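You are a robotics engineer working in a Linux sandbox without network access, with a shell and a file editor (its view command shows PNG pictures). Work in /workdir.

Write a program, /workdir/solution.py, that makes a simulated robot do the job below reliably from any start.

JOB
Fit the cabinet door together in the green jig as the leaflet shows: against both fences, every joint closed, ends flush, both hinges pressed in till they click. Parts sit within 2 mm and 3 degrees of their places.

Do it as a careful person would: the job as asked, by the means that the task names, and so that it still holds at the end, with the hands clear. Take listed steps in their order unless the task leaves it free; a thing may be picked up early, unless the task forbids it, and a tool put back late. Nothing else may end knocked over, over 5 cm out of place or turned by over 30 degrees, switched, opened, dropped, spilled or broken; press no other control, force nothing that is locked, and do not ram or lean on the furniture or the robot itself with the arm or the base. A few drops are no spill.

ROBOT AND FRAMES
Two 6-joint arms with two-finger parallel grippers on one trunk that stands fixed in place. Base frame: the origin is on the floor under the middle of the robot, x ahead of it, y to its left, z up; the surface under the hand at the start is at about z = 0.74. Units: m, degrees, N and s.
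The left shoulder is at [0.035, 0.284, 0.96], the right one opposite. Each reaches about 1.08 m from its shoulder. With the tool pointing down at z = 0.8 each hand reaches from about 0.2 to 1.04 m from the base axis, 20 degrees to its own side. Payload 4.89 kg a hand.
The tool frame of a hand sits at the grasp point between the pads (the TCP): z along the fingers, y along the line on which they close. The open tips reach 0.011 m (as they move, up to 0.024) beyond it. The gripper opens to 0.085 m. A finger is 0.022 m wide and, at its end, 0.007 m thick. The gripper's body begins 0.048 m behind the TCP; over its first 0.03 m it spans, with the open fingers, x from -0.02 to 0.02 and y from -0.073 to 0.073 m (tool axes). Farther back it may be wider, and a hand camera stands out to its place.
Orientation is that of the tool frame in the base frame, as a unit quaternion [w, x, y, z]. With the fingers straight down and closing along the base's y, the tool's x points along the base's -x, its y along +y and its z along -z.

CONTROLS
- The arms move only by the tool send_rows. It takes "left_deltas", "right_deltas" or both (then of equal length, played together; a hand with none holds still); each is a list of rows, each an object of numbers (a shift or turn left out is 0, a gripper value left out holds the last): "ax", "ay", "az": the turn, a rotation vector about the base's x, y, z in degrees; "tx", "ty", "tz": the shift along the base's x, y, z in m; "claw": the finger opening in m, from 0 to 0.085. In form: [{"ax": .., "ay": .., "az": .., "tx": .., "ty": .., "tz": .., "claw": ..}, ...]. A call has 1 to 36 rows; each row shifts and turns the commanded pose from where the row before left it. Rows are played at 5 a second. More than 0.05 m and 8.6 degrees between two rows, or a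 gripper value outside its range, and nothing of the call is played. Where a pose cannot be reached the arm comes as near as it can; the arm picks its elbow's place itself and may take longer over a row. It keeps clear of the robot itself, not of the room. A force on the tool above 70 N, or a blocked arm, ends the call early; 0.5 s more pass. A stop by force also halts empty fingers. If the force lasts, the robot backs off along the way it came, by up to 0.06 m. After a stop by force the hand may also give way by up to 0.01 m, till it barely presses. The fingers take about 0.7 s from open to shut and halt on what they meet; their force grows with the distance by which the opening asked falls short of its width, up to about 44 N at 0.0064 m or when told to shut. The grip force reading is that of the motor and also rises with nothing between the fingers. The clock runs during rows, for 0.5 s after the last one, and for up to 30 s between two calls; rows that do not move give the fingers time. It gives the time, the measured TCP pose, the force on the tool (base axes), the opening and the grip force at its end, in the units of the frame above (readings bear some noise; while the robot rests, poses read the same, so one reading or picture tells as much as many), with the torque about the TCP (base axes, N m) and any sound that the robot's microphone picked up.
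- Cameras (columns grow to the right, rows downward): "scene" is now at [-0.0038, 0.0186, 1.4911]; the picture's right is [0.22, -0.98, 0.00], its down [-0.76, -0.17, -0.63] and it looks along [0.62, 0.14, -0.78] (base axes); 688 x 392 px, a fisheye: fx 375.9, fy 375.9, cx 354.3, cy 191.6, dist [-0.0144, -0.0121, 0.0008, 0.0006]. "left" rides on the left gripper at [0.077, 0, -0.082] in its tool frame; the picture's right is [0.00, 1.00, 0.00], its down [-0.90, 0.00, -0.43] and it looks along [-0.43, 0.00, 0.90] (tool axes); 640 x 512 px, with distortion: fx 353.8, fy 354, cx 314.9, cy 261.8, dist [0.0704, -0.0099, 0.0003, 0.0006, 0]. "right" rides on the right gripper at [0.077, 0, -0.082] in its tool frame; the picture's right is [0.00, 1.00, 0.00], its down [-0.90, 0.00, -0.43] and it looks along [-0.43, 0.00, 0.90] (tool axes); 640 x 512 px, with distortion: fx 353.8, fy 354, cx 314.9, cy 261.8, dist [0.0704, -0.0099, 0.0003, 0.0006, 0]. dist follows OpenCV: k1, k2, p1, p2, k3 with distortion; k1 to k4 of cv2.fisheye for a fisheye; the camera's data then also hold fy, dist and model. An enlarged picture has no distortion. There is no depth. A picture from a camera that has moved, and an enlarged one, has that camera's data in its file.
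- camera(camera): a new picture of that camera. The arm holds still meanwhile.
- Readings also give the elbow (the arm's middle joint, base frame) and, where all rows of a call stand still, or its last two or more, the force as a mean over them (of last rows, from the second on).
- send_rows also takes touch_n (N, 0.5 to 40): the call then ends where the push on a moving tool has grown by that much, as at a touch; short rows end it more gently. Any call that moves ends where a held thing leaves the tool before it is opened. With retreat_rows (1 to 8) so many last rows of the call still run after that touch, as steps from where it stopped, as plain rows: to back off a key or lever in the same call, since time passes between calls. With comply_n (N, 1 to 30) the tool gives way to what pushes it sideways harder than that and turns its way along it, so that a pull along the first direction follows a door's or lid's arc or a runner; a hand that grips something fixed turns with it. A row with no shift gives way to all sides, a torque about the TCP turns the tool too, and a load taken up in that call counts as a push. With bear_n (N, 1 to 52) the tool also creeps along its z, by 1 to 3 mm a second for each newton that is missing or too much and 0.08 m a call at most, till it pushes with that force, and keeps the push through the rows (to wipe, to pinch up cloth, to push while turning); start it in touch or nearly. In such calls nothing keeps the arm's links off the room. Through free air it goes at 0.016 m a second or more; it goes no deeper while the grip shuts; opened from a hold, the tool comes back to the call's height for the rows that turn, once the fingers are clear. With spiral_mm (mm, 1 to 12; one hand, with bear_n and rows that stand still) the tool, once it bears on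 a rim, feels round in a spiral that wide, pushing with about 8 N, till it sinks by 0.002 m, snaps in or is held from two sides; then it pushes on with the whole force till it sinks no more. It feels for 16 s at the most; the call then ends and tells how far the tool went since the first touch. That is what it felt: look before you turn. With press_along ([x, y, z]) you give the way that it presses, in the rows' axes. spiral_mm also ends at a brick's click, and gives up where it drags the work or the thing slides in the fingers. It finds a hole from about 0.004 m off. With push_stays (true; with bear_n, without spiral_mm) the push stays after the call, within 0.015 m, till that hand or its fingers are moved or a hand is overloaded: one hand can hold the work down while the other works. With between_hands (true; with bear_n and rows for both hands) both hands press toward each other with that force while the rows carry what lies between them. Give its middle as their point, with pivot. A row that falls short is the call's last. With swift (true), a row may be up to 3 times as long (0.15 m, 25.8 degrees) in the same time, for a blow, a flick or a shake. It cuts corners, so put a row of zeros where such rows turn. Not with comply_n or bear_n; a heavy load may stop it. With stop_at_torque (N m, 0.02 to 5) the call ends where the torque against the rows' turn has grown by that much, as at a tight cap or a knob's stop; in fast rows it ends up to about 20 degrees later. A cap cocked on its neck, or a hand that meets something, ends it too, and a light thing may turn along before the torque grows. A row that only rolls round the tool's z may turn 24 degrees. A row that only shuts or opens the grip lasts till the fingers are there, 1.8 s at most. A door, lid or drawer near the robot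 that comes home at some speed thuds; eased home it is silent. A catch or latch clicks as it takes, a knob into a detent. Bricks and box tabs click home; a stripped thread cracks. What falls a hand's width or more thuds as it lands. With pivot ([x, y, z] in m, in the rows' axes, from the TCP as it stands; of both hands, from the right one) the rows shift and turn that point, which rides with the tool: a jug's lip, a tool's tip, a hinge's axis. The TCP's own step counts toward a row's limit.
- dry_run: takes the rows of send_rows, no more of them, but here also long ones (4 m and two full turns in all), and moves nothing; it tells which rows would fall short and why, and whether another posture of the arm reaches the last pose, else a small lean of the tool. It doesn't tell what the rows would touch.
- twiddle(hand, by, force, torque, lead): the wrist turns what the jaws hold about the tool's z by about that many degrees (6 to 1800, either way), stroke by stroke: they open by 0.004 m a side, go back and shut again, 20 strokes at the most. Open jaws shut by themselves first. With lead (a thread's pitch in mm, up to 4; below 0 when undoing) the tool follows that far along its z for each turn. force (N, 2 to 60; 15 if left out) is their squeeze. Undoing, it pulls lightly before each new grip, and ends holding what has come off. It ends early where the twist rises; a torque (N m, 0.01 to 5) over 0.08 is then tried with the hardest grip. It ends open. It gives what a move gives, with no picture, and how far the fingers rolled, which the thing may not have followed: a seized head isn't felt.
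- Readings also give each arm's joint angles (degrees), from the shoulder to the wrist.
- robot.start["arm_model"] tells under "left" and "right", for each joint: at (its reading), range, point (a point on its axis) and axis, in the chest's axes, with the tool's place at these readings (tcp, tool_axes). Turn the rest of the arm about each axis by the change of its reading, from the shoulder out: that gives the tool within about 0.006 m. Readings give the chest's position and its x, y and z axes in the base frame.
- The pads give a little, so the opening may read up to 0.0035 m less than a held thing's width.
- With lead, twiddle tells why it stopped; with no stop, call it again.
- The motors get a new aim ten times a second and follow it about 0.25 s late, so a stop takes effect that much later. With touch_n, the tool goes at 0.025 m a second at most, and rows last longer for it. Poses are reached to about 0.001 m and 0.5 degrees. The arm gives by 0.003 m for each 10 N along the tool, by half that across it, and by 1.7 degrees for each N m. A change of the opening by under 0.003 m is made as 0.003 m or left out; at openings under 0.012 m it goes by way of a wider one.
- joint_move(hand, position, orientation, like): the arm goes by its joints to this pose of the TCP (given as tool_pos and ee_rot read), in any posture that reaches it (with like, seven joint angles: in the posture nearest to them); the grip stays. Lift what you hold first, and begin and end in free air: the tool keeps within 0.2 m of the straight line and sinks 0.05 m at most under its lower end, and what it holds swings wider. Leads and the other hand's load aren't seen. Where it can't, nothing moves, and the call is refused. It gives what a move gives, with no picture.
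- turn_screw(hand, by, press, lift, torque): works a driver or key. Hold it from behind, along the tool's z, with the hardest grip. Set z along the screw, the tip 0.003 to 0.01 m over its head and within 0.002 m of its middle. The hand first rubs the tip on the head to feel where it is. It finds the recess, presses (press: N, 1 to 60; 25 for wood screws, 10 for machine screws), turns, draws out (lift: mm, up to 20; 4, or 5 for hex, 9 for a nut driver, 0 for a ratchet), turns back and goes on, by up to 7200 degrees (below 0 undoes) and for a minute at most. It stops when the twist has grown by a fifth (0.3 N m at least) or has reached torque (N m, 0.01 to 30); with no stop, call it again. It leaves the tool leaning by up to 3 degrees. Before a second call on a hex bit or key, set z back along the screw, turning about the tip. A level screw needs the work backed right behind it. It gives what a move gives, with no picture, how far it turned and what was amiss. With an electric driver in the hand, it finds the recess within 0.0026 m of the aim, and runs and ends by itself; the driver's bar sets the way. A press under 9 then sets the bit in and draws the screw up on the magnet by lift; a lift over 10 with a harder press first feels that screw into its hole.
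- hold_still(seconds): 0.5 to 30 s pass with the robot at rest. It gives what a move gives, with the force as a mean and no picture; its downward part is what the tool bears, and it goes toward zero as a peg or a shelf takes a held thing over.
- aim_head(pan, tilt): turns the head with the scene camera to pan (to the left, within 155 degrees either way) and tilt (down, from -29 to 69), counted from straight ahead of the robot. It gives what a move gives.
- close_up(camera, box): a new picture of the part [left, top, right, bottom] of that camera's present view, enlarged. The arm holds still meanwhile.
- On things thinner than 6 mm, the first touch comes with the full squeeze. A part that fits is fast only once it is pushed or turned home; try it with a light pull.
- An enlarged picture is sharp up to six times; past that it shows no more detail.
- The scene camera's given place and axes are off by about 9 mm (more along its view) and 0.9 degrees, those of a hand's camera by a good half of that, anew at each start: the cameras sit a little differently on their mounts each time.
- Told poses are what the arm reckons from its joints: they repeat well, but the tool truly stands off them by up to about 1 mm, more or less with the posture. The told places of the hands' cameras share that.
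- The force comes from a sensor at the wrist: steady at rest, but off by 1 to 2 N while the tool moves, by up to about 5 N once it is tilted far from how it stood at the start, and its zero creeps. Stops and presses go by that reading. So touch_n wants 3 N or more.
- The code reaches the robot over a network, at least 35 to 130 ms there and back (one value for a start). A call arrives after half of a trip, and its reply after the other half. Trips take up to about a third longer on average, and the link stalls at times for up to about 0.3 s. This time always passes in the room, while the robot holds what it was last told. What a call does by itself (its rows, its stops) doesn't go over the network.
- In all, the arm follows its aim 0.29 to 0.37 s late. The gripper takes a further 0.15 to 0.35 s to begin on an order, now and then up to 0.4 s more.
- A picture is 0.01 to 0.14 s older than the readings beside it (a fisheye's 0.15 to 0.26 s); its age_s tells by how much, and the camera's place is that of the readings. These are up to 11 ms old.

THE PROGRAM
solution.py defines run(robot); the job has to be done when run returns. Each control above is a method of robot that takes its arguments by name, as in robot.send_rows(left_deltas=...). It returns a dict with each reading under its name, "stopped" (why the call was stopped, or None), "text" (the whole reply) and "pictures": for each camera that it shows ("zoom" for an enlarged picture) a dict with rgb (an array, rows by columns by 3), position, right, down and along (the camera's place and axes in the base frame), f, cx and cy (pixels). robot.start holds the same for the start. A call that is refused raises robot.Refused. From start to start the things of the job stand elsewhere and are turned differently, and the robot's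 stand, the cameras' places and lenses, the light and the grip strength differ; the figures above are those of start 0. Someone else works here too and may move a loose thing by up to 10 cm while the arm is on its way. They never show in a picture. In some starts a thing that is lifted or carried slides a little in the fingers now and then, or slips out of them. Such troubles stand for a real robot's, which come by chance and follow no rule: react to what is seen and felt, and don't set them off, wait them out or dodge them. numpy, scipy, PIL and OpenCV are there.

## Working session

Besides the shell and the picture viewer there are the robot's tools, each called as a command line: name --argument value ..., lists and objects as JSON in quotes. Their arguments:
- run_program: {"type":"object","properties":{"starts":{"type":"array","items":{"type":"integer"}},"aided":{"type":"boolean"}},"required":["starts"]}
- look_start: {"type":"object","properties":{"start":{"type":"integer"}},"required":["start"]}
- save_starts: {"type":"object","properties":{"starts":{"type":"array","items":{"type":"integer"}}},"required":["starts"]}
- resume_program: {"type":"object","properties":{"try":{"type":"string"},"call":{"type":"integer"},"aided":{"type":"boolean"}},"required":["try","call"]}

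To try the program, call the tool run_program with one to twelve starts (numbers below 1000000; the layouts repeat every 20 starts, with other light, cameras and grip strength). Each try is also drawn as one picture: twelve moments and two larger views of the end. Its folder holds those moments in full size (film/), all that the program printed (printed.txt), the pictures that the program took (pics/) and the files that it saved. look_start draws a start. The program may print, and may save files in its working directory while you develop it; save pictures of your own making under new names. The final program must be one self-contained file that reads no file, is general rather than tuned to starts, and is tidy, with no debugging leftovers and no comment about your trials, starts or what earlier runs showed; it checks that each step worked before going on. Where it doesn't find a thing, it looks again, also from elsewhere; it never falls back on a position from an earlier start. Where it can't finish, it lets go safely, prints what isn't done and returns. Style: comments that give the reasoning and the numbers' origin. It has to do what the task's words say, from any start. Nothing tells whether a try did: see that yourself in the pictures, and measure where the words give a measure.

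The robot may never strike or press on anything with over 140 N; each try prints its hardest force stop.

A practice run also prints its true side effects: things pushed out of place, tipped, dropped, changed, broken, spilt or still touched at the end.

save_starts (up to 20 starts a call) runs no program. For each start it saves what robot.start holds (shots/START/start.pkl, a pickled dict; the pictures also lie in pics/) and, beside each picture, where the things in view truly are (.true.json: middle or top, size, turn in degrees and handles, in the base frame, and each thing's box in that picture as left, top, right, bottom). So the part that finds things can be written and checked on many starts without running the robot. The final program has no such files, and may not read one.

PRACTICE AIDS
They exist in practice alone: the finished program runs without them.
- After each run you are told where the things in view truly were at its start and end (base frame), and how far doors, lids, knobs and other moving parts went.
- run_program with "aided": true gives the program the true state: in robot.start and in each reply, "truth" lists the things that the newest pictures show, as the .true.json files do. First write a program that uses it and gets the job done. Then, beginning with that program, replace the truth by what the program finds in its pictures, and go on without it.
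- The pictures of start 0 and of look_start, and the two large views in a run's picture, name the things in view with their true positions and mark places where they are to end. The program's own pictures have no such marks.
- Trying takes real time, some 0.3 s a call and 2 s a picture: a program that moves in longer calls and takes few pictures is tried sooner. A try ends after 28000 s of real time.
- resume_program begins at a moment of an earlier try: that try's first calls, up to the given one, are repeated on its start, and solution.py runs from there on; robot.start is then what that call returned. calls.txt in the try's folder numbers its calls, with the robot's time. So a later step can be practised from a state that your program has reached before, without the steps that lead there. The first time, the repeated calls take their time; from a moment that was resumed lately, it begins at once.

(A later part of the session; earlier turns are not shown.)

```bash
cd /workdir/dev; cat p6_panel.py
```

```text
# ---------------------------------------------------------------------------------------------
# Panels
# ---------------------------------------------------------------------------------------------

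def survey_rack(bench):
    """Notes the rack and its panels as obstacles. Gives the arm that looked and the pose of the
    nearer panel, or None if no panel stands there."""
    for arm, point, view in bench.overviews([(0.12, -0.32)], 0.42):
        rest = [shift(z=bench.table(arm)) @ IN_RACK]
        mark, rough = detect([view], PANEL, rest, point, 0.18, range(0, 180, 4), bench.built(arm))[0]
        if mark < 0.35:
            continue
        views = [view, bench.look(arm, rough[:3, 3], 0.3, (0.5, 0, -1), size=0.3)]
        found = detect(views, PANEL, rest, rough[:3, 3], 0.09, yaw_of(rough) + np.arange(-8, 9, 2), count=10)
        LOG('  rack', round(mark, 2), np.array([m for m, p in found]))
        poses = sorted((pose for mark, pose in found[:2] if mark > 0.42), key=lambda pose: norm(pose[:3, 3] - arm.base))
        if poses:
            bench.loose[PANEL] = [(PANEL, pose) for pose in poses]
            if len(poses) == 2:
                middle = (poses[0] + poses[1])[:2, 3] / 2
                bench.loose[RACK] = [(RACK, shift(*middle, bench.table(arm)) @ turn("z", yaw_of(poses[0])))]
            return arm, poses[0]
    return None


class Panel:
    """One panel. It is wider than the jaws open, so it is taken by its faces, stood on its
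    lower edge beside its pad, let down on one finger, and then slid under the fingertips."""

    # Its edges go 8 and 9 mm into the grooves; lying 14 mm short, it is clear of them and its
    # middle is still well over the pad.
    LANDING = shift(-14 * MM, -14 * MM)
    TWO_HAND_LANDING = shift(-14 * MM, -32 * MM)  # with room for a finger beside the rail
    SHOVE = 16 * MM
    BITE = 22 * MM  # how far the fingers reach over the top edge
    SPREAD = 0.03
    SLANT = 35  # the hand's lean from upright: steep enough for the edge to slide down the pad

    def __init__(self, bench, name, y):
        self.bench, self.name = bench, name
        self.place = shift(0, y, PAD_HEIGHT)
        self.shape = PANEL
        self.expected = self.fell_at = None

    def advance(self):
        """Looks at the panel and takes the next step with it. True once it sits in its place."""
        bench = self.bench
        arm, pose = self.locate()
        # It fits either side up and either way round.
        middle = pose @ shift(z=3 * MM)
        pose = min((middle @ flip @ shift(z=-3 * MM) for flip in (np.eye(4), *(turn(axis, 180) for axis in "xyz"))),
                   key=lambda option: (tilt_of(option) > 91, norm(turn_between(option, arm.jig))))
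        miss = (inv(arm.jig) @ pose - self.place)[:3, 3]
        askew = turn_between(arm.jig, pose)[2]
        LOG(self.name, arm.name, 'miss', miss * 1e3, round(askew, 2), TRUE(pose, 'door panel', (0, 0, .003)))
        if np.abs(miss[:2]).max() < 0.8 * MM and abs(miss[2]) < 3 * MM and abs(askew) < 0.6:
            return True
        # Propped on the frame, one of its corners would be 12.6 mm above the pad.
        under_lips = apply(inv(arm.jig @ self.place) @ pose, PANEL.skeleton)[:, 2].max() < 15.5 * MM
        if (np.abs(miss[:2]) < [0.06, 0.055]).all() and under_lips and abs(askew) < 35:
            self.slide_home(arm, pose)
        elif tilt_of(pose) > 14 and (plan := self.plan_fetch(arm, pose)):
            self.fetch(arm, pose, *plan)
        else:
            self.expected, self.fell_at = None, pose[:3, 3]
            self.fell_at = bring_back(bench, pose, arm.jig @ self.TWO_HAND_LANDING @ self.place)[:3, 3]
        return False

    # Finding it

    def locate(self):
        bench = self.bench
        if self.fell_at is None and self.expected is not None:
            arm = bench.nearest_arm(self.expected[:3, 3])
            view = bench.look(arm, self.expected[:3, 3], 0.26, size=0.22)
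            built = bench.built(arm)
            guesses = search([view], PANEL, [shift(z=arm.jig[2, 3] + PAD_HEIGHT)], self.expected[:3, 3], 0.03,
                             yaw_of(arm.jig) + np.arange(-15, 16, 3), 3 * MM, 3)
            mark, pose = likeliest([view], PANEL, [fit([view], PANEL, guess, others=built)
                                                   for guess in [self.expected] + guesses], built)
            LOG('  on pad', round(mark, 2))
            if mark > 0.75:
                return arm, pose
            self.fell_at = self.expected[:3, 3]
        if self.fell_at is None and (racked := survey_rack(bench)):
            return racked
        spots = [] if self.fell_at is None else [apply(inv(bench.left.jig), self.fell_at)[:2]]
        for arm, point, view in bench.overviews(spots, 0.42):
            pose = self.find_fallen(arm, point, view)
            if pose is not None:
                self.fell_at = pose[:3, 3]
                return arm, pose
        raise Missing(self.name)

    def find_fallen(self, arm, point, view):
        """The panel's pose if it lies, leans or stands anywhere in this picture; else None."""
        bench = self.bench
        table = bench.table(arm)
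        others = bench.built(arm) + bench.loose.get(PANEL, [])
        known = [pose for shape, pose in others if shape is PANEL]
        rests = [shift(z=table + level * MM) for level in (0, 12, 18.4, 32)] + [shift(z=table) @ IN_RACK]

        def best(views, centre, radius):
            poses = search(views, PANEL, rests, centre, radius, range(0, 180, 5), 4 * MM, 6)
            poses += [pose for view in views for pose in red_sheets(view, known)]
            poses = [fit(views, PANEL, pose, ANY_WAY, others, np.array([10, 8, 6, 4, 3, 2, 1.5]) * MM) for pose in poses
                     if norm((pose[:3, 3] - centre)[:2]) < 1.5 * radius and -0.04 < pose[2, 3] - table < 0.13]
            return likeliest(views, PANEL, poses, others)

        mark, pose = best([view], point, 0.2)
        LOG('  fallen rough', round(mark, 2), pose[:3, 3])
        if mark < 0.3:
            return None
        views = [view] + bench.stereo(arm, pose[:3, 3], 0.31)
        mark, pose = best(views, pose[:3, 3], 0.08)
        LOG('  fallen', round(mark, 2))
        return pose if mark > 0.42 else None

    # Moving it

    def plan_fetch(self, arm, pose):
        """The hand's pose on the panel, and how the panel is then let down: the frame of the
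        edge that it stands on, its length from there, and the hand's yaw and lean on it."""
        bench = self.bench
        around, at_jig = bench.obstacles(arm, pose), [(BOARD, arm.jig), (FENCES, arm.jig)] + bench.built(arm)
        options = []
        for quarter, along, yaw, lean, roll in itertools.product(
                range(4), (0, -0.02, 0.02), (0, 180), range(-50, 51, 10), (0, -8, 8, -16, 16, -24, 24)):
            length = PANEL.size[1 - quarter % 2]
            edge = pose @ shift(z=3 * MM) @ turn("z", 90 * quarter) @ turn("x", -90) @ shift(z=length / 2)
            tool = edge @ turn("x", roll) @ turn("z", yaw) @ at_tips([along, 0, -self.BITE], 6 * MM, 0, lean)
            if lean_of(tool) < 66:
                cost = lean_of(tool) + abs(lean) + 5 * abs(roll) + 1000 * abs(along) + 0.02 * arm.rolling(tool, shift(z=0.2) @ arm.jig @ pointing_down())
                options.append((cost, tool, length, along, lean))
        for _, tool, length, along, lean in sorted(options, key=lambda option: option[0]):
            if not (arm.reaches(tool) and arm.reaches(shift(z=0.035) @ tool) and clearance(tool, self.SPREAD, around) > MM):
                continue
            # Its lower edge is stood on the pad, 5 mm from the pad's far side.
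            foot = (arm.jig @ self.LANDING @ self.place @ turn("z", 0 if length < 0.12 else -90)
                    @ shift(y=length / 2 - self.SHOVE))
            for yaw in (0, 180):
                hold = functools.partial(self.hold, foot, length, along, yaw, lean)
                leaning, flat = hold(90 - self.SLANT, self.BITE, 6 * MM), hold(0, 0, 0.04)
                if arm.slides(shift(z=0.03) @ leaning, flat) and clearance(flat, 0.04, at_jig) > 0:
                    LOG('  plan', round(lean_of(tool)), length, along, lean, yaw)
                    return tool, hold
        return None

    def hold(self, foot, length, along, yaw, lean, angle, overlap, opening, shove=0.0):
        """The hand's pose when the panel stands at an angle to its pad, shoved on by so much,
        and its top edge lies on the lower finger, `overlap` from the tip."""
        edge = apply(shift(y=shove) @ turn("x", -angle), [0, -length, 0])
        return (foot @ shift(*edge) @ turn("x", self.SLANT) @ shift(y=opening / 2) @ turn("z", yaw)
                @ at_tips([along, 0, -overlap], opening, 0, lean))

    def fetch(self, arm, pose, tool, hold):
        bench = self.bench
        arm.travel(tool @ shift(z=-0.035), bench.safe_height(arm), claw=self.SPREAD)
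        view = arm.view()
        seen = fit([view], PANEL, pose, reaches=(3 * MM, 2 * MM))
        LOG('  last look', (seen - pose)[:3, 3] * 1e3, round(support([view], PANEL, seen)[1].mean(), 2))
        if arm.move(tool, pace=GENTLE, touch_n=5):
            raise Trouble("something is in the way of the fingers at the panel")
        arm.settle(tool)
        arm.grip(0.0)
        LOG('  took', arm.opening, arm.force)
        if arm.opening < 1.5 * MM:
            raise Trouble("the fingers missed the panel")
        bench.pick_up(arm, pose)
        arm.move(shift(z=0.032) @ arm.pose, pace=GENTLE)
        leaning = hold(90 - self.SLANT, self.BITE, 6 * MM)
        hang = np.abs(apply(inv(tool) @ pose, PANEL.skeleton)[:, 2]).max() + 5 * MM
        arm.travel(shift(z=0.02) @ leaning, bench.clear_level(arm, [pose, leaning], 0.08) + hang, pace=STEADY)
        LOG(arm.view() and TRUE(arm.pose @ inv(tool) @ pose, 'door panel', (0, 0, .003)))
        arm.feel([0, 0, -0.03], 3, step=3 * MM)
        LOG('  down', (arm.pose - leaning)[:3, 3] * 1e3, arm.opening, arm.force)
        self.expected, self.fell_at = arm.jig @ self.LANDING @ self.place, None
        self.let_down(arm, hold)

    def let_down(self, arm, hold):
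        """Opens, and lowers the finger under the panel along the arc of the panel's top edge,
        drawing it out so that the edge leaves the fingertip just as the panel lies flat. Once it
        is too flat to slide off the pad by itself, the finger shoves it on to its landing spot."""
        arm.grip(0.02)
        arm.loaded = False
        arc = ((44, 16, 0), (35, 15, 0), (26, 13, 0), (18, 11, 0), (11, 9, 0), (7, 7, 0.5), (3, 4, 1), (0, 0, 1),
               (0, 0, 0.4))
        stops = [hold(angle, overlap * MM, 0.04, share * self.SHOVE) for angle, overlap, share in arc]
        arm.move(*stops, pace=GENTLE, claw=0.04)
        arm.move(shift(z=0.04) @ stops[-1], pace=STEADY)

    def slide_home(self, arm, pose):
        """Drags the panel to its place: it has 2 mm of play each way, so no stop marks that."""
        goal = arm.jig @ self.place
        level = shift(*pose[:2, 3], goal[2, 3]) @ turn("z", yaw_of(pose))
        way = [level, nudged(level, np.r_[0, 0, 0, turn_between(level, goal)]), goal]
        if norm(turn_between(level, goal)) > 4:
            way[1] = arm.jig @ self.LANDING @ self.place  # its corners turn clear of the frame
        # Pressed over the pad, a panel that hangs down from it comes level.
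        offset = (inv(goal) @ level)[:2, 3].clip([-0.012, -0.018], [0.012, 0.018])
        point = apply(inv(level) @ goal, [*offset, 6 * MM])
        grasps = [grasp for grasp in (at_tips(point, DRAG_OPENING, yaw) for yaw in (-90, 90))
                  if arm.slides(level @ grasp, goal @ grasp)]
        if not grasps:
            raise Trouble(f"the {self.name}'s place is out of reach")
        grasp = min(grasps, key=lambda grasp: arm.rolling(level @ grasp))
        self.expected, self.fell_at = goal, None
        self.bench.drag(arm, [stop @ grasp for stop in way], free=-arm.jig[:3, 0] - 0.5 * arm.jig[:3, 1])


def bring_back(bench, pose, landing):
    """Moves a panel that lies flat somewhere towards its landing, and tells where it went.

    No jaw gets under it, so it is carried between a fingertip of each hand. If the hands cannot
    turn it all the way, they turn it part way; if they cannot take it, it is first dragged clear.
    """
    around = bench.obstacles(bench.right, pose)
    here = shift(*pose[:2, 3], bench.table(bench.right)) @ turn("z", yaw_of(pose))
    ends = [landing, landing @ turn("z", 180)]
    halfway = sorted((here @ turn("z", angle) for angle in range(-90, 91, 10) if abs(angle) > 10),
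                     key=lambda goal: -abs(goal[:3, 0] @ landing[:3, 0]))
    for goal, quarter in itertools.product(ends + halfway, range(4)):
        pinch = Pinch(bench, pose, quarter)
        if pinch.plan(goal, around):
            pinch.carry()
            return goal
    steps = [shift(x, y) @ pose for x, y in itertools.product((-0.04, 0, 0.04), repeat=2) if x or y]
    sides = [thing for thing in around if thing[0] is not BOARD]
    goal = max(steps, key=lambda step: min(0.025, *(shape.distance(place, apply(step, PANEL.points)).min()
                                                    for shape, place in sides)) - 0.2 * norm(step[:3, 3] - bench.left.base))
    arm = bench.nearest_arm(pose[:3, 3])
    bench.use(arm)
    for lean, yaw in itertools.product((0, 15, 30, 45), (0, -45, 45)):
        start, end = (at_tips(apply(stop, [0, 0, 6 * MM]), DRAG_OPENING, yaw, lean) for stop in (pose, goal))
        if arm.slides(shift(z=0.035) @ start, end) and clearance(start, DRAG_OPENING, around) > 0:
            LOG('  drag clear', (goal - pose)[:2, 3])
            bench.drag(arm, [start, end])
            return goal
    raise Trouble("the fallen panel is out of reach")


class Pinch:
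    """Both hands holding a flat panel between them, each with one slanting fingertip on an edge."""

    OPENING, SLANT = 0.036, 22  # the other finger then stays well above the panel
    GAP, SQUEEZE = 5 * MM, 4 * MM  # each side; the arms' give turns the squeeze into some 10 N

    def __init__(self, bench, pose, quarter):
        self.bench, self.pose = bench, pose
        self.arms = bench.left, bench.right
        self.edges = [turn("z", 90 * quarter + half) @ shift(y=-PANEL.size[1 - quarter % 2] / 2) for half in (180, 0)]
        self.yaws, self.way = None, None

    def tools(self, pose, gap):
        """Each hand's pose, as its own arm reckons it. The tips meet the edges 3.7 mm up, which
        keeps their backs off the ground."""
        return [arm.jig @ inv(self.bench.working.jig) @ pose @ edge @ shift(0, -gap, 3.7 * MM) @ turn("x", self.SLANT)
                @ at_tips([0, self.OPENING / 2, 0], self.OPENING, yaw)
                for arm, edge, yaw in zip(self.arms, self.edges, self.yaws)]

    def possible(self, pose):
        tools = self.tools(pose, 0.0)
        if not all(arm.reaches(tool) for arm, tool in zip(self.arms, tools)):
            return False
        limbs = [np.vstack([arm.posture(tool)[1], apply(tool, [[0, 0, -0.12]])]) for arm, tool in zip(self.arms, tools)]
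        left, right = (np.linspace(limb[:-1], limb[1:], 6).reshape(-1, 3) for limb in limbs)
        return norm(left[:, None] - right, axis=2).min() > 0.17

    def plan(self, goal, obstacles):
        """Whether the hands can take the panel from where it lies to the goal."""
        level = max(self.bench.clear_level(self.arms[1], [self.pose, goal], 0.1), self.pose[2, 3] + 0.025)
        stops = [self.pose] + [shift(z=level - end[2, 3]) @ end for end in (self.pose, goal)]
        self.way = [self.pose]
        for start, end in zip(stops, stops[1:]):
            change = np.r_[(end - start)[:3, 3], turn_between(start, end)]
            count = int(max(norm(change[:3]) / GENTLE[0], norm(change[3:]) / GENTLE[1])) + 1
            self.way += [nudged(start, change * (k + 1) / count) for k in range(count)]
        self.drop = level - goal[2, 3]
        for self.yaws in ((180, 0), (0, 0), (180, 180), (0, 180)):
            if (all(map(self.possible, self.way[::-3] + [self.pose, goal]))
                    and all(arm.slides(a, b) and clearance(a, self.OPENING, obstacles) > -2.5 * MM for arm, a, b in zip(
                        self.arms, self.tools(self.pose, self.GAP), self.tools(goal, 0.0)))):
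                LOG('  pinch', goal[:3, 3], round(yaw_of(goal)), self.yaws, round(level, 3))
                return True
        return False

    def play(self, stops, **options):
        """Moves both hands through pairs of poses."""
        left, right = ([row(a, b) for a, b in zip(poses, poses[1:])] + [{}] for poses in zip(*stops))
        return self.arms[0].send(left, right, **options)

    def carry(self):
        bench = self.bench
        wide, tight = self.tools(self.pose, self.GAP), self.tools(self.pose, -self.SQUEEZE)
        for arm, tool in sorted(zip(self.arms, wide), key=lambda pair: pair[0] is not bench.working):
            arm.travel(shift(z=0.015) @ tool, bench.safe_height(arm), claw=self.OPENING)
            # An edge within the pictures' error of the ground is taken to rest on it.
            grounded = clearance(shift(z=-4 * MM) @ tool, self.OPENING, [(BOARD, arm.jig)]) < 0
            if arm.feel([0, 0, -0.021 if grounded else -0.015], 3):
                arm.send([{"tz": 1.2 * MM}])
            LOG('  pinch down', grounded, (arm.pose - tool)[:3, 3] * 1e3)
        try:
            self.play([wide, self.tools(self.pose, 0.0), tight])
            LOG('  squeezed', [arm.force for arm in self.arms])
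            self.play([self.tools(pose, -self.SQUEEZE) for pose in self.way])
            LOG('  carried', [arm.force for arm in self.arms])
            end = self.way[-1]
            self.play([self.tools(shift(z=-depth) @ end, 0.0) for depth in np.linspace(0, self.drop, 12)], touch_n=5)
            LOG('  lowered', [arm.force for arm in self.arms], (self.arms[1].pose - self.tools(end, 0)[1])[2, 3] + self.drop)
            self.play([self.tools(shift(z=lift) @ end, gap) for lift, gap in ((0, -self.SQUEEZE), (0, 3 * MM), (0, 3 * MM),
                                                                            (0.03, 3 * MM), (0.06, 0.02))])
        finally:
            bench.park(self.arms[bench.working is self.arms[0]])
```

```bash
cd /workdir/dev; cat p7_hinge.py; cat build.sh log.sh logs.sh res.sh ed.py lv.py
```

```text
# ---------------------------------------------------------------------------------------------
# Hinges
# ---------------------------------------------------------------------------------------------

class Hinge:
    """One hinge. Most lie tipped over, and no single grasp both lifts such a hinge and presses
    it in. So it is first stood on its cup on the table, and then taken anew from above."""

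    # Tilt and roll of the faces of its convex hull on which it can lie, and of its lying with
    # the arm's tip propped on the holder.
    RESTS = ((109.5, 0), (92, 0), (0, 0), (90, 180), (90, 145), (90, -145), (108, 90), (108, -90))
    SPREAD = 0.036  # the fingers' opening around the 17.5 mm of its arm
    OVER_DOWELS = 0.042

    def __init__(self, bench, name, y):
        self.bench, self.name, self.arm = bench, name, bench.left
        self.place = shift(93 * MM, y, THICKNESS) @ turn("z", -90)
        self.shape = HINGE
        self.expected = self.fell_at = None
        self.clicked = False

    def advance(self):
        """Looks at the hinge and takes the next step with it. True once it has clicked home."""
        pose = self.locate()
        LOG(self.name, TRUE(pose))
        bore = self.arm.jig @ self.place
        if norm((pose - bore)[:2, 3]) < 4 * MM and pose[2, 3] < bore[2, 3] + 8 * MM and norm(turn_between(pose, bore)) < 8:
            if self.clicked:
                return True
            self.press(bore)
            return False
        grasp, goal = self.plan(self.levelled(pose))
        self.take(pose, self.levelled(pose) @ grasp)
        if apart(goal, bore) < MM:
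            self.press(self.insert(grasp))
        else:
            self.set_down(grasp, goal)
        return False

    # Finding it

    def rests(self, point):
        """The ways in which it may lie near that point, each about the hinge's middle."""
        jig, table = self.arm.jig, self.bench.table(self.arm)
        on_jig = all(np.abs(apply(inv(jig), point)[:2]) < [0.17, 0.21])
        poses = [shift(0, -HINGE.middle[1], table + 22 * MM)]
        for (tilt, roll), level in itertools.product(self.RESTS, [table] + [jig[2, 3], jig[2, 3] + 0.017] * on_jig):
            pose = turn("x", tilt) @ turn("z", roll) @ shift(*-HINGE.middle)
            poses.append(shift(z=level - apply(pose, HINGE.skeleton)[:, 2].min()) @ pose)
        return poses

    def inspect(self, point, guess=None):
        """The pose of a hinge near that point, from two pictures at right angles; or None."""
        views = self.bench.stereo(self.arm, point, 0.27, 0.19)
        if guess is None:
            poses = search(views, HINGE, self.rests(point), point, 0.05, range(0, 360, 6), 2 * MM, 30)
        else:
            poses = search(views, HINGE, [shift(*-point[:2]) @ guess], point, 0.012, range(-9, 10, 3), MM, 6)
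        poses = [fit(views, HINGE, pose, reaches=(3 * MM, 2 * MM)) for pose in poses]
        poses.sort(key=lambda pose: -support(views, HINGE, pose)[1].mean())
        poses = [fit(views, HINGE, pose, ANY_WAY * 0.3, reaches=(3 * MM, 2 * MM, 2 * MM, MM)) for pose in poses[:5]]
        marks = [support(views, HINGE, pose)[1].mean() for pose in poses]
        LOG('  inspect', np.array(marks), [round(tilt_of(pose)) for pose in poses])
        return poses[int(np.argmax(marks))] if max(marks) > 0.5 else None

    def locate(self):
        bench, arm = self.bench, self.arm
        spots = [(0.03, 0.46), (0.0, 0.3)]
        if self.fell_at is not None:
            spots.insert(0, apply(inv(arm.jig), self.fell_at)[:2])
        elif self.expected is not None:
            pose = self.inspect(apply(self.expected, HINGE.middle), self.expected)
            if pose is not None:
                return pose
            spots.insert(0, (inv(arm.jig) @ self.expected)[:2, 3])
        self.expected = self.fell_at = None
        for _, point, view in bench.overviews(spots, 0.38):
            mark, holder = detect([view], HOLDER, [shift(z=bench.table(arm))], point, 0.2, range(0, 180, 3))[0]
            if mark > 0.6:
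                bench.loose[HOLDER] = [(HOLDER, holder)]
            fitted = [pose[:3, 3] for shape, pose in bench.built(arm) if shape is HINGE]
            shines = [spot for spot in glints(view, point, 0.22) if all(norm(spot - at) > 0.06 for at in fitted)]
            LOG('  holder', round(mark, 2), 'glints', np.array(shines).ravel())
            found = []
            for spot in shines[:3]:
                pose = self.inspect(spot) if len(found + fitted) < 2 else None
                if pose is not None and all(norm(pose[:3, 3] - at) > 0.02 for at in fitted + [p[:3, 3] for p in found]):
                    found.append(pose)
            if found:
                # One that stands is taken first, as it is the more in the way.
                found.sort(key=lambda pose: tilt_of(pose) > 45)
                bench.loose[HINGE] = [(HINGE, pose) for pose in found]
                return found[0]
        raise Missing(self.name)

    # Moving it

    @staticmethod
    def grasp(yaw, lean, height, beyond):
        """A grasp of its arm, in the hinge's frame: the fingers cross the arm's axis at that
        height, and their tips reach so far beyond it (both in mm)."""
        return shift(0, ARM_AXIS, height * MM) @ pointing_down(yaw, lean) @ shift(z=beyond * MM - tip_reach(0.017))

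    @staticmethod
    def levelled(pose):
        """The pose into which closing fingers roll a hinge that lies on an edge of its arm."""
        if tilt_of(pose) < 45:
            return pose
        roll = (np.degrees(np.arctan2(pose[2, 1], pose[2, 0])) + 45) % 90 - 45
        return pose @ shift(y=ARM_AXIS) @ turn("z", roll) @ shift(y=-ARM_AXIS)

    def spots(self):
        """Free table between the jig and the holder, where the stiles have lain."""
        return [self.arm.jig @ shift(x, 0.27, -BOARD_HEIGHT) for x in (-0.04, 0.04, -0.11)]

    def carry(self, tool):
        # The hinge hangs up to 75 mm below the TCP; a leaning hand's camera hangs as low.
        arm = self.arm
        radius = 0.17 if max(lean_of(arm.pose), lean_of(tool)) > 35 else 0.06
        arm.travel(tool, self.bench.clear_level(arm, [arm.pose, tool], radius) + 0.075)

    def workable(self, tool, obstacles):
        return (all(self.arm.reaches(shift(z=lift) @ tool) for lift in (0, 0.06))
                and min(clearance(tool, opening, obstacles) for opening in (0.017, self.SPREAD)) > 1.5 * MM)

    def plan(self, pose):
        """A grasp and a destination: the bore if possible, else a spot to stand it on, else one
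        to lay it on with its arm towards the robot, from where it can be stood up."""
        bench, arm = self.bench, self.arm
        obstacles = bench.obstacles(arm, pose)
        bore = arm.jig @ self.place
        finals = [grasp for grasp in (self.grasp(90, lean, 50, 14) for lean in (0, 10, 20, 30))
                  if self.workable(bore @ grasp, obstacles)]
        if not finals:
            raise Trouble(f"the bore for the {self.name} is out of reach")
        if tilt_of(pose) < 20 and self.workable(pose @ finals[0], obstacles):
            return finals[0], bore
        grasps = []
        for yaw, lean in itertools.product((90, -90, 0, 180), range(-130, 131, 5)):
            # A lying hinge's arm is highest near the cup; shallower grasps keep off the holder.
            options = [self.grasp(yaw, lean, height, beyond) for beyond in (7, 3, 0, -3)
                       for height in (34, 22, 50) if height > 30 or abs(lean) > 70]
            if lean_of(pose @ options[0]) < 66:
                grasps += itertools.islice((grasp for grasp in options if self.workable(pose @ grasp, obstacles)), 1)
        spots = self.spots()
        standing = [spot @ shift(z=CUP_DEPTH) @ turn("z", yaw) for spot in spots for yaw in range(0, 360, 15)]
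        standing = [goal for goal in standing if self.workable(goal @ finals[0], obstacles)]
        lying = [spot @ shift(0.03, 0, 17 * MM) @ turn("z", -90) @ turn("x", 109.5) for spot in spots]
        for goals in (standing, lying):
            goals = [goal for goal in goals if all(shape.distance(other, apply(goal, HINGE.points)).min() > 0.01
                                                   for shape, other in obstacles if shape is not BOARD)]

            def cost(plan):
                tools = pose @ plan[0], plan[1] @ plan[0]
                return max(map(lean_of, tools)) + 0.02 * arm.rolling(*tools) + 100 * apart(plan[1], spots[0])

            for grasp, goal in sorted(((grasp, goal) for grasp in grasps for goal in goals
                                       if lean_of(goal @ grasp) < 71), key=cost):
                if self.workable(goal @ grasp, obstacles):
                    LOG('  plan', round(tilt_of(goal)), round(lean_of(pose @ grasp)), round(lean_of(goal @ grasp)), round(yaw_of(goal)))
                    return grasp, goal
        raise Trouble(f"the {self.name} lies where the fingers cannot take it")

    def take(self, pose, tool):
        bench, arm = self.bench, self.arm
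        self.expected = pose
        arm.travel(shift(z=0.045) @ tool, bench.safe_height(arm), claw=self.SPREAD)
        view = arm.view()
        mark = support([view], HINGE, fit([view], HINGE, pose, reaches=(2 * MM, MM)))[1].mean()
        LOG('  last look', round(mark, 2))
        if mark < 0.35:
            raise Trouble(f"the {self.name} is no longer where it was")
        if arm.move(tool, pace=GENTLE, touch_n=7):
            raise Trouble(f"something is in the way of the fingers at the {self.name}")
        arm.settle(tool)
        arm.grip(0.0)
        LOG('  took', arm.opening, arm.force)
        if not 0.011 < arm.opening < 0.024:
            raise Trouble(f"the fingers missed the {self.name}")
        bench.pick_up(arm, pose)
        self.clicked = False
        arm.move(shift(z=0.016) @ arm.pose, pace=GENTLE)

    def set_down(self, grasp, goal):
        arm = self.arm
        self.carry(shift(z=0.018) @ goal @ grasp)
        arm.feel([0, 0, -0.028], 3)
        LOG('  down', (arm.pose - goal @ grasp)[:3, 3] * 1e3)
        self.expected = goal
        self.bench.let_go(arm, self.SPREAD)

    def insert(self, grasp):
        """Measures flange and bore in one picture, so that the camera's errors cancel, and
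        lowers the cup into the bore. Gives the bore's pose."""
        bench, arm = self.bench, self.arm
        bore = arm.jig @ self.place
        # From here the camera sees the bore in front of the flange.
        self.carry(bore @ shift(0, 0.022, 0.045) @ grasp)
        held = arm.pose @ inv(grasp)
        view = arm.view(apply(held, [0, -0.015, 0]), 0.12)
        flanges = [fit([view], FLANGE, held @ shift(0, y * MM, z * MM), np.array([0.01, 0.002, 0.01, 1, 1, 1]),
                       reaches=np.array([3, 2, 2, 1, 1, 0.5, 0.5]) * MM) for y in range(-9, 10, 3) for z in (0, -6)]
        marks = [support([view], FLANGE, flange, within=0.4 * MM)[1].mean() for flange in flanges]
        slip = (flanges[int(np.argmax(marks))] - held)[:3, 3]
        stile = next(pose for shape, pose in bench.built(arm) if shape is BORED_STILE)
        seen = fit([view], BORED_STILE, stile, others=[(HINGE, shift(*slip) @ held)], reaches=(3 * MM, 2 * MM, MM, MM))
        LOG('  in hand', slip * 1e3, round(max(marks), 2), 'bore', (seen @ inv(stile) @ bore - bore)[:3, 3] * 1e3, TRUE(held))
        bore = seen @ inv(stile) @ bore
        seated = shift(*-slip) @ bore @ grasp
        above = shift(z=CUP_DEPTH + 3 * MM) @ seated
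        arm.move(above, pace=STEADY)
        arm.settle(above)
        arm.heard = ""
        self.expected = bore
        arm.feel([0, 0, -0.02], 4)
        LOG('  down', (arm.pose - seated)[:3, 3] * 1e3, arm.force)
        # The cup drops in freely till 2 to 4 mm are left; on the rim all its depth is left.
        if (arm.pose - seated)[2, 3] > 8 * MM:
            arm.send([{}] * 3, bear_n=10, spiral_mm=3, press_along=DOWN.tolist())
            LOG('  spiral', (arm.pose - seated)[:3, 3] * 1e3, arm.force)
        if (arm.pose - seated)[2, 3] > 8 * MM:
            self.set_down(grasp, self.spots()[0] @ shift(z=CUP_DEPTH) @ turn("z", -90))
            raise Trouble(f"the {self.name} did not enter its bore")
        arm.grip(self.OVER_DOWELS)
        arm.loaded = False
        return bore

    def press(self, bore):
        """Presses on the flange with a fingertip over each dowel, harder step by step, till the
        hinge clicks. The hand leans, so that the palm passes the hinge's arm."""
        bench, arm = self.bench, self.arm
        above = bore @ at_tips([0, 6 * MM, 14 * MM], self.OVER_DOWELS, 90, 20)
        if apart(arm.pose, above) < 0.04:
            arm.move(above, pace=STEADY)
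        else:
            arm.travel(above, bench.safe_height(arm), claw=self.OVER_DOWELS)
        arm.feel([0, 0, -0.018], 4)
        depth = 0.0
        # A step adds some 7 N; the task gives 45 N as the most that a push fit takes.
        while not ("snap" in arm.heard or "click" in arm.heard) and arm.force[2] < 54 and depth < 0.05:
            arm.send([{"tz": -2.5 * MM}] * 2)
            depth += 5 * MM
        LOG('  pressed', (arm.pose - above)[:3, 3] * 1e3, arm.force, arm.heard)
        self.clicked = "snap" in arm.heard or "click" in arm.heard
        self.expected = bore
        arm.send([{"tz": depth / 4}] * 4)
        arm.move(shift(z=0.03) @ arm.pose, pace=STEADY)


#!/bin/bash
cd /workdir/dev; cat p[0-9]_*.py "$@" > ../solution.py; python3 -c "import ast;ast.parse(open('../solution.py').read())"; cat p[0-9]_*.py > sol.py
#!/bin/bash
cd /workdir; d=$(ls -d runs/*|tail -1); echo $d; cat $d/log.txt
#!/bin/bash
cd /workdir; for d in $(ls -d runs/*|tail -$1); do echo "== $d $(grep -c -- '--' $d/log.txt) rounds"; grep -E "TROUBLE|GAVE|KEY|spiral|slanted${2:+|$2}" $d/log.txt | cut -c1-190 | head -${3:-16}; done
#!/bin/bash
echo "$1 $2" > /workdir/dev/resume.txt; /workdir/dev/build.sh d_run.py
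def sub(f,*pairs):
    s=open(f).read()
    for a,b in zip(pairs[::2],pairs[1::2]):
        assert s.count(a)==1,(f,s.count(a),a)
        s=s.replace(a,b)
    open(f,'w').write(s)
def between(f,a,b,new):
    s=open(f).read(); assert s.count(a)==1,(f,s.count(a),a); i=s.index(a); j=len(s) if b is None else s.index(b,i+1)
    open(f,'w').write(s[:i]+new+s[j:])
import pickle,cv2,numpy as np,sol
from sol import *
sol.LOG=lambda *a: print(*a)
np.set_printoptions(precision=2,suppress=True,linewidth=170)
def load(run,n):
    V=pickle.load(open(f'/workdir/runs/{run}/views.pkl','rb'))[n]
    v=View.__new__(View); v.__dict__.update(V['view']); v.rgb=cv2.imread(f'/workdir/runs/{run}/v{n:03d}.png')[...,::-1].copy(); v.slopes={}; v.clear=v._mask_fingers(V['opening']); v.info=V
    return v
class Fake:
    def __init__(s,start=0): s.start=pickle.load(open(f'/workdir/shots/{start}/start.pkl','rb'))
def bench(start=0,jig=None):
    b=Bench(Fake(start)); b.left.jig=b.right.jig=jig; return b
def draw(v,items,scale=1):
    im=cv2.resize(v.rgb,None,fx=scale,fy=scale)[...,::-1].copy()
    for k,(shape,pose) in enumerate(items):
        for p in v.project(v.outline(shape,pose)[0]): cv2.circle(im,tuple(int(x) for x in (p+.5)*scale),1,[(0,255,0),(0,0,255),(255,0,0),(0,255,255)][k%4],-1)
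    return im
def hinge_truth(v,near):
    t=min((t for t in v.info['truth'] if t['name']=='press-in hinge'),key=lambda t:norm(np.array(t['centre'])-near))
    return shift(*t['centre'])@turn('z',t['yaw'])@turn('x',t['tilt'])@shift(0,-.0015,-.03)
def grid(ims,cols,w=520):
    ims=[cv2.resize(i,(w,w*4//5),interpolation=cv2.INTER_AREA) for i in ims]; ims+=[ims[0]*0]*(-len(ims)%cols)
    cv2.imwrite('/tmp/a.png',np.vstack([np.hstack(ims[i:i+cols]) for i in range(0,len(ims),cols)]))
sol.TRUE=lambda *a: ''
```

```bash
cd /workdir/dev; ls only.txt 2>/dev/null; ./build.sh d_run.py; ls ../runs | tail -4; wc -l ../solution.py
```

```text
016_start5
017_start10
017_start4
017_start9
1956 ../solution.py
```

run_program --starts '[0,9,14]' --aided true

```text
start 0: the program ran to its end; ended at 1076 s after 648 calls; force stops 0; side effects: none; picture: runs/018_start0/film.png
truly, at the start (base frame, m): bored stile middle [0.751, 0.284, 0.749], turned 4.0 degrees; plain stile middle [0.742, 0.381, 0.749], turned 0.0 degrees; end rail middle [0.7, -0.216, 0.749], turned -108.0 degrees; middle rail middle [0.964, -0.128, 0.749], turned 166.0 degrees; end rail middle [0.671, -0.361, 0.749], turned 69.0 degrees; door panel middle [0.825, -0.28, 0.801], turned 0.0 degrees; door panel middle [0.895, -0.28, 0.801], turned 0.0 degrees; press-in hinge middle [0.733, 0.586, 0.749], turned 179.0 degrees; press-in hinge middle [0.813, 0.574, 0.749], turned -118.0 degrees; panel holder middle [0.86, -0.28, 0.757], turned -90.0 degrees
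truly, at the end (base frame, m): bored stile middle [0.862, 0.049, 0.761], turned -90.0 degrees; plain stile middle [0.688, 0.05, 0.761], turned -90.0 degrees; end rail middle [0.775, 0.19, 0.761], turned -90.0 degrees; middle rail middle [0.775, 0.049, 0.761], turned -90.0 degrees; end rail middle [0.775, -0.09, 0.761], turned 90.0 degrees; door panel middle [0.777, 0.12, 0.761], turned -90.0 degrees; door panel middle [0.775, -0.02, 0.761], turned -90.0 degrees; press-in hinge middle [0.869, 0.149, 0.802], turned -90.0 degrees; press-in hinge middle [0.869, -0.051, 0.802], turned -90.0 degrees; leaflet middle [1.137, 0.031, 0.873], turned -86.0 degrees; panel holder middle [0.86, -0.28, 0.757], turned -90.0 degrees
bored stile: the bored stile is no longer where it was

start 9: the program ran to its end; ended at 768 s after 429 calls; force stops 0; side effects: none; picture: runs/018_start9/film.png
truly, at the start (base frame, m): bored stile middle [0.837, 0.333, 0.749], turned 1.0 degrees; plain stile middle [0.872, 0.442, 0.749], turned 1.0 degrees; end rail middle [0.799, -0.219, 0.749], turned -21.0 degrees; middle rail middle [0.641, -0.121, 0.749], turned 4.0 degrees; end rail middle [0.71, -0.384, 0.749], turned -17.0 degrees; door panel middle [0.939, -0.245, 0.801], turned 0.0 degrees; door panel middle [1.009, -0.239, 0.801], turned 0.0 degrees; press-in hinge middle [0.705, 0.511, 0.749], turned 23.0 degrees; press-in hinge middle [0.842, 0.612, 0.749], turned 62.0 degrees; panel holder middle [0.974, -0.242, 0.757], turned -85.0 degrees; hinge holder middle [0.82, 0.53, 0.751], turned 0.0 degrees
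truly, at the end (base frame, m): bored stile middle [0.912, 0.099, 0.761], turned -90.0 degrees; plain stile middle [0.872, 0.442, 0.749], turned 1.0 degrees; end rail middle [0.825, 0.24, 0.761], turned -90.0 degrees; middle rail middle [0.825, 0.101, 0.761], turned 89.0 degrees; end rail middle [0.825, -0.04, 0.761], turned 90.0 degrees; door panel middle [0.825, 0.17, 0.761], turned -89.0 degrees; door panel middle [0.826, 0.03, 0.761], turned -90.0 degrees; press-in hinge middle [0.705, 0.511, 0.749], turned 23.0 degrees; press-in hinge middle [0.842, 0.612, 0.749], turned 62.0 degrees; hinge holder middle [0.82, 0.53, 0.751], turned 0.0 degrees; leaflet middle [1.162, 0.192, 0.873], turned -92.0 degrees
plain stile: the left arm fell short of its aim
plain stile: the left arm fell short of its aim
plain stile: the left arm fell short of its aim
plain stile: the left arm fell short of its aim
plain stile: the left arm fell short of its aim
plain stile: the left arm fell short of its aim
plain stile: the left arm fell short of its aim
plain stile: the left arm fell short of its aim
plain stile: the left arm fell short of its aim
plain stile: the left arm fell short of its aim
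plain stile: the left arm fell short of its aim
plain stile: the left arm fell short of its aim
plain stile: the left arm fell short of its aim
plain stile: the left arm fell short of its aim
plain stile: the left arm fell short of its aim
plain stile: the left arm fell short of its aim
the plain stile could not be fitted

start 14: the program ran to its end; ended at 1411 s after 821 calls; force stops 0; side effects: none; picture: runs/018_start14/film.png
truly, at the start (base frame, m): bored stile middle [0.696, 0.333, 0.749], turned -8.0 degrees; plain stile middle [0.738, 0.434, 0.749], turned -1.0 degrees; end rail middle [0.622, -0.281, 0.749], turned 76.0 degrees; middle rail middle [0.615, -0.188, 0.749], turned -98.0 degrees; end rail middle [0.767, -0.42, 0.749], turned 44.0 degrees; door panel middle [0.827, -0.24, 0.801], turned 0.0 degrees; door panel middle [0.894, -0.219, 0.801], turned 0.0 degrees; press-in hinge middle [0.69, 0.549, 0.792], turned -17.0 degrees; press-in hinge middle [0.854, 0.553, 0.759], turned -52.0 degrees; hinge holder middle [0.736, 0.534, 0.751], turned -17.0 degrees; panel holder middle [0.86, -0.229, 0.757], turned -72.0 degrees
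truly, at the end (base frame, m): bored stile middle [0.673, 0.422, 0.763], turned -88.0 degrees; plain stile middle [0.63, 0.049, 0.761], turned -94.0 degrees; end rail middle [0.729, 0.188, 0.761], turned -92.0 degrees; middle rail middle [0.719, 0.05, 0.761], turned -93.0 degrees; end rail middle [0.707, -0.088, 0.761], turned 86.0 degrees; door panel middle [0.724, 0.119, 0.761], turned -92.0 degrees; door panel middle [0.713, -0.019, 0.761], turned -93.0 degrees; press-in hinge middle [0.822, -0.055, 0.794], turned -97.0 degrees; press-in hinge middle [0.854, 0.553, 0.759], turned -53.0 degrees; panel holder middle [0.861, -0.229, 0.757], turned -72.0 degrees; leaflet middle [1.054, 0.074, 0.873], turned -84.0 degrees
plain stile: the plain stile is no longer where it was
first hinge: the first hinge did not enter its bore
first hinge: the first hinge did not enter its bore
first hinge: the first hinge did not enter its bore
first hinge: the first hinge did not enter its bore
the first hinge could not be fitted
```

```bash
cd /workdir; cut -c1-200 runs/018_start0/log.txt | head -150
```

```text
[26 48s] left [775.62  49.23 752.17] 0.18 [-1.11  4.62 12.98]
[26 48s] right [775.63  48.29 751.97] 0.2 [ 3.05 -1.36  5.82]
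[26 48s] -- bored stile
[29 53s]   bores [0.01 0.  ]
[29 53s]   bores [0.88 0.04]
[31 55s]   inspect [751.41 283.65 740.17] 3.9 0.75
[31 55s]   bores [0.87 0.03]
[31 55s] bored stile left miss [-110.47  234.5   -12.  ] 93.75
[31 55s]   plan 0 0.002 False
[33 58s]   last look [ 0.18 -1.78  0.  ] 0.03
[33 58s] TROUBLE the bored stile is no longer where it was
[35 61s] -- bored stile
[38 66s]   confirm 0.43
[40 67s]   bores [0.9  0.04]
[40 67s]   bores [0.01 0.01]
[42 71s]   inspect [810.3  293.7  740.17] 4.1 0.72
[42 71s]   bores [0.78 0.04]
[42 71s] bored stile left miss [-51.54 244.36 -12.  ] 93.88
[42 71s]   plan 0 0.002 False
[44 74s]   last look [3.58 0.33 0.  ] 0.63
[48 81s]   took 0.0559 [-0.2 -0.8  0.8] [ 0.32  0.07 -0.47]
[48 81s]   level 0.046
[50 88s] at [849.55  37.74 783.57] yaw -90.0 tilt 0.4 err [ 0.55 -3.26 -0.43] true yaw -90.0 tilt 0
[53 94s]   down [-0.51 -0.04 -0.1 ]
[55 96s] -- bored stile
[58 101s]   confirm 0.86
[58 101s] bored stile left miss [-12.59  -9.65   0.  ] 0.28
[62 109s]   took 0.0559 [-0.6 -0.2  1. ] [ 0.04 -0.12 -0.16]
[65 112s]   sideways -0.1 [ 0.2 -6.6  2.1]
[66 114s]   ahead 0.3 -1.6 [-0.8 -1.7  0.5]
[68 117s] -- bored stile
[71 122s]   confirm 0.86
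[71 122s] bored stile left miss [0.15 0.01 0.  ] 0.07
[71 122s] -- first end rail
[77 134s]   rack 0.67 [0.65 0.57 0.13]
[79 136s]   grooves [np.False_, np.True_]
[79 136s]   grooves [np.True_, np.False_]
[81 138s]   inspect [ 700.76 -217.72  739.97] 162.7 0.86
[81 138s]   grooves [np.False_, np.True_]
[81 138s] first end rail right miss [ -75.81 -405.74  -12.  ] 17.55
[81 138s]   plan 0 0.002 False
[83 141s]   last look [-0.17  0.    0.  ] 0.84
[87 149s]   took 0.0499 [-0.9 -0.3  1.3] [ 0.    0.51 -0.09]
[87 149s]   level 0.046
[89 154s] at [745.34 175.31 783.27] yaw 0.0 tilt 0.3 err [ 1.34 -0.69  0.27] true yaw -90.0 tilt 0
[90 156s]   down [ 0.18 -0.37  0.2 ]
[92 160s] -- first end rail
[95 167s]   confirm 0.87
[95 167s] first end rail left miss [-29.94 -13.58  -0.2 ] 0.05
[99 174s]   took 0.0499 [-0.6 -0.2  1.1] [-0.48 -0.15 -0.01]
[102 178s]   sideways -1.2 [ 0.4 -2.9  1.9]
[103 180s]   ahead -1.5 -1.2 [-13.4  -2.8   3.5]
[106 184s] -- first end rail
[109 188s]   confirm 0.87
[109 188s] first end rail left miss [0.74 0.26 0.  ] 0.01
[109 188s] -- first panel
[115 198s]   rack 0.67 [0.64 0.58 0.13]
[115 198s] first panel right miss [  45.89 -399.84   42.6 ] -69.22 at [ 825.69 -281.37  800.97] yaw -89.7 tilt 90.0 err [ 0.69 -1.37 -0.03] true yaw 0.0 tilt 90
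[115 198s]   plan 0 0.106 0 0 0
[117 202s]   last look [-0.7  -0.68 -0.  ] 0.74
[119 206s]   took 0.006 [-0.2  0.2  0.8]
[122 215s] at [761.73 113.43 823.  ] yaw -0.1 tilt 55.0 err [ 0.73 -0.57  0.  ] true yaw -90.0 tilt 125
[123 217s]   down [ 0.49  0.02 -1.31] 0.006 [ 0.4 -0.3  0.1]
[126 226s] -- first panel
[129 234s]   on pad 0.93
[129 234s] first panel left miss [-10.32 -14.78   0.  ] -0.07 at [765.12 104.41 761.57] yaw 0.1 tilt 0.0 err [ 1.12 -0.59  0.57] true yaw -90.0 tilt 180
[136 246s]   dragged [-0.2  -0.53  0.36] [-2.1 -1.8  3.8]
[137 248s] -- first panel
[140 252s]   on pad 0.97
[140 252s] first panel left miss [-1.2 -0.3  0. ] -0.1 at [774.2  118.92 761.57] yaw 0.1 tilt 0.0 err [ 0.2  -0.08  0.57] true yaw -90.0 tilt 180
[145 260s]   dragged [-0.2  -0.23  0.16] [-1.8 -1.1  4.8]
[146 261s] -- first panel
[149 266s]   on pad 0.98
[149 266s] first panel left miss [ 0.1   0.13 -0.  ] -0.07 at [775.49 119.35 761.57] yaw 0.1 tilt 0.0 err [ 0.49 -0.65  0.57] true yaw -90.0 tilt 180
[149 266s] -- middle rail
[153 273s]   grooves [np.True_, np.False_]
[155 276s]   inspect [ 671.4  -361.75  739.97] 159.4 0.81
[155 276s]   grooves [np.True_, np.False_]
[157 278s]   grooves [np.True_, np.True_]
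[157 278s]   grooves None
[157 278s]   grooves None
[159 282s]   inspect [ 964.55 -130.17  739.97] 75.7 0.94
[159 282s]   grooves [np.True_, np.True_]
[159 282s] middle rail right miss [ 188.29 -179.13  -12.  ] 75.52
[159 282s]   plan 20 -1.0 False
[161 285s]   last look [-0.71  0.68  0.  ] 0.9
[163 290s]   took 0.0499 [-0.3 -0.4  0.8] [ 0.12 -0.37  0.11]
[163 290s]   level 0.065
[165 295s] at [662.99  36.83 782.85] yaw 90.0 tilt 0.3 err [-0.01 -1.17 -0.15] true yaw 180.0 tilt 0
[168 300s]   down [-0.01 -0.11  0.2 ]
[170 303s] -- middle rail
[173 307s]   confirm 0.93
[173 307s] middle rail right miss [-111.02  -12.7    -0.  ] 89.9
[173 307s]   plan 0 0.002 False
[175 310s]   last look [-0.6   0.19  0.  ] 0.85
[179 317s]   took 0.0499 [-2.4 -0.6  6.8] [-0.05 -0.09  0.31]
[179 317s]   level 0.046
[181 322s] at [689.17  35.65 783.27] yaw 179.9 tilt 0.2 err [ 1.17 -0.35  0.27] true yaw -90.0 tilt 0
[184 327s]   down [ 0.34 -0.03 -0.1 ]
[186 330s] -- middle rail
[189 334s]   confirm 0.92
[189 334s] middle rail right miss [-86.34 -14.13   0.  ] 0.11
[192 340s]   took 0.0499 [-0.3  0.2  0.5] [-0.04  0.25  0.29]
[195 344s]   sideways 0.8 [ 0.2 -1.1  2.3]
[196 349s]   ahead -1.2 0.7 [-14.8  -2.4   3.7]
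[199 353s] -- middle rail
[202 358s]   confirm 0.95
[202 358s] middle rail right miss [ 0.06 -2.56  0.  ] 0.02
[207 367s]   took 0.0499 [-0.7  0.   1.3] [-0.3  -0.03 -0.41]
[210 370s]   sideways 0.8 [ 0.1 -1.2  2.1]
[211 371s]   ahead -1.0 -0.0 [-16.2  -4.2   6.1]
[214 375s] -- middle rail
[217 380s]   confirm 0.93
[217 380s] middle rail right miss [ 0.25 -2.48  0.  ] 0.06
[222 389s]   took 0.0499 [-0.8  0.4  0.1] [ 0.71 -0.21  0.19]
[225 392s]   sideways 0.2 [ 0.1 -1.1  2.1]
[226 393s]   ahead -1.5 -0.3 [-12.4  -4.1   5.8]
[229 396s] -- middle rail
[232 401s]   confirm 0.93
[232 401s] middle rail right miss [ 0.33 -1.98  0.  ] 0.06
[235 408s]   took 0.0499 [-1.   0.4  1.7] [-0.37 -0.21  0.19]
[238 411s]   sideways 0.2 [-0.3 -0.7  2.1]
[239 412s]   ahead -0.9 -0.5 [-15.9  -1.8   6.4]
[242 416s] -- middle rail
[245 421s]   confirm 0.93
[245 421s] middle rail right miss [ 0.31 -1.5   0.  ] 0.06
[250 430s]   took 0.0499 [-0.6  0.3  0.1] [-0.34  0.21 -0.11]
[253 433s]   sideways 0.8 [-0.1 -1.   3.6]
[254 434s]   ahead -0.7 -0.0 [-15.3  -1.7   5.1]
[257 438s] -- middle rail
[260 443s]   confirm 0.95
[260 443s] middle rail right miss [ 0.17 -2.08  0.  ] 0.08
[265 452s]   took 0.0499 [ 0.4 -0.1  1.9] [ 0.69 -0.01  0.79]
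[268 455s]   sideways 0.5 [-0.5 -1.8  4.5]
[269 456s]   ahead -1.2 0.3 [-12.1  -2.9   7.2]
[272 460s] -- middle rail
[275 465s]   confirm 0.95
[275 465s] middle rail right miss [ 0.29 -2.07  0.  ] 0.16
[280 474s]   took 0.0499 [-0.5  0.6  0.4] [-0.32 -0.02  0.19]
[283 477s]   sideways 0.3 [-0.9 -0.5  2. ]
[284 478s]   ahead -1.4 -0.4 [-14.3  -0.8   5.7]
[287 482s] -- middle rail
[290 487s]   confirm 0.95
[290 487s] middle rail right miss [ 0.15 -1.81  0.  ] 0.15
[295 496s]   took 0.0499 [-0.8  0.1  0. ] [-0.29 -0.38 -0.31]
[298 499s]   sideways 0.2 [-0.2 -0.8  2.8]
[299 500s]   ahead -1.1 -0.8 [-16.2  -2.    5.9]
[302 504s] -- middle rail
[305 509s]   confirm 0.95
[305 509s] middle rail right miss [ 0.52 -1.38  0.  ] 0.0
```

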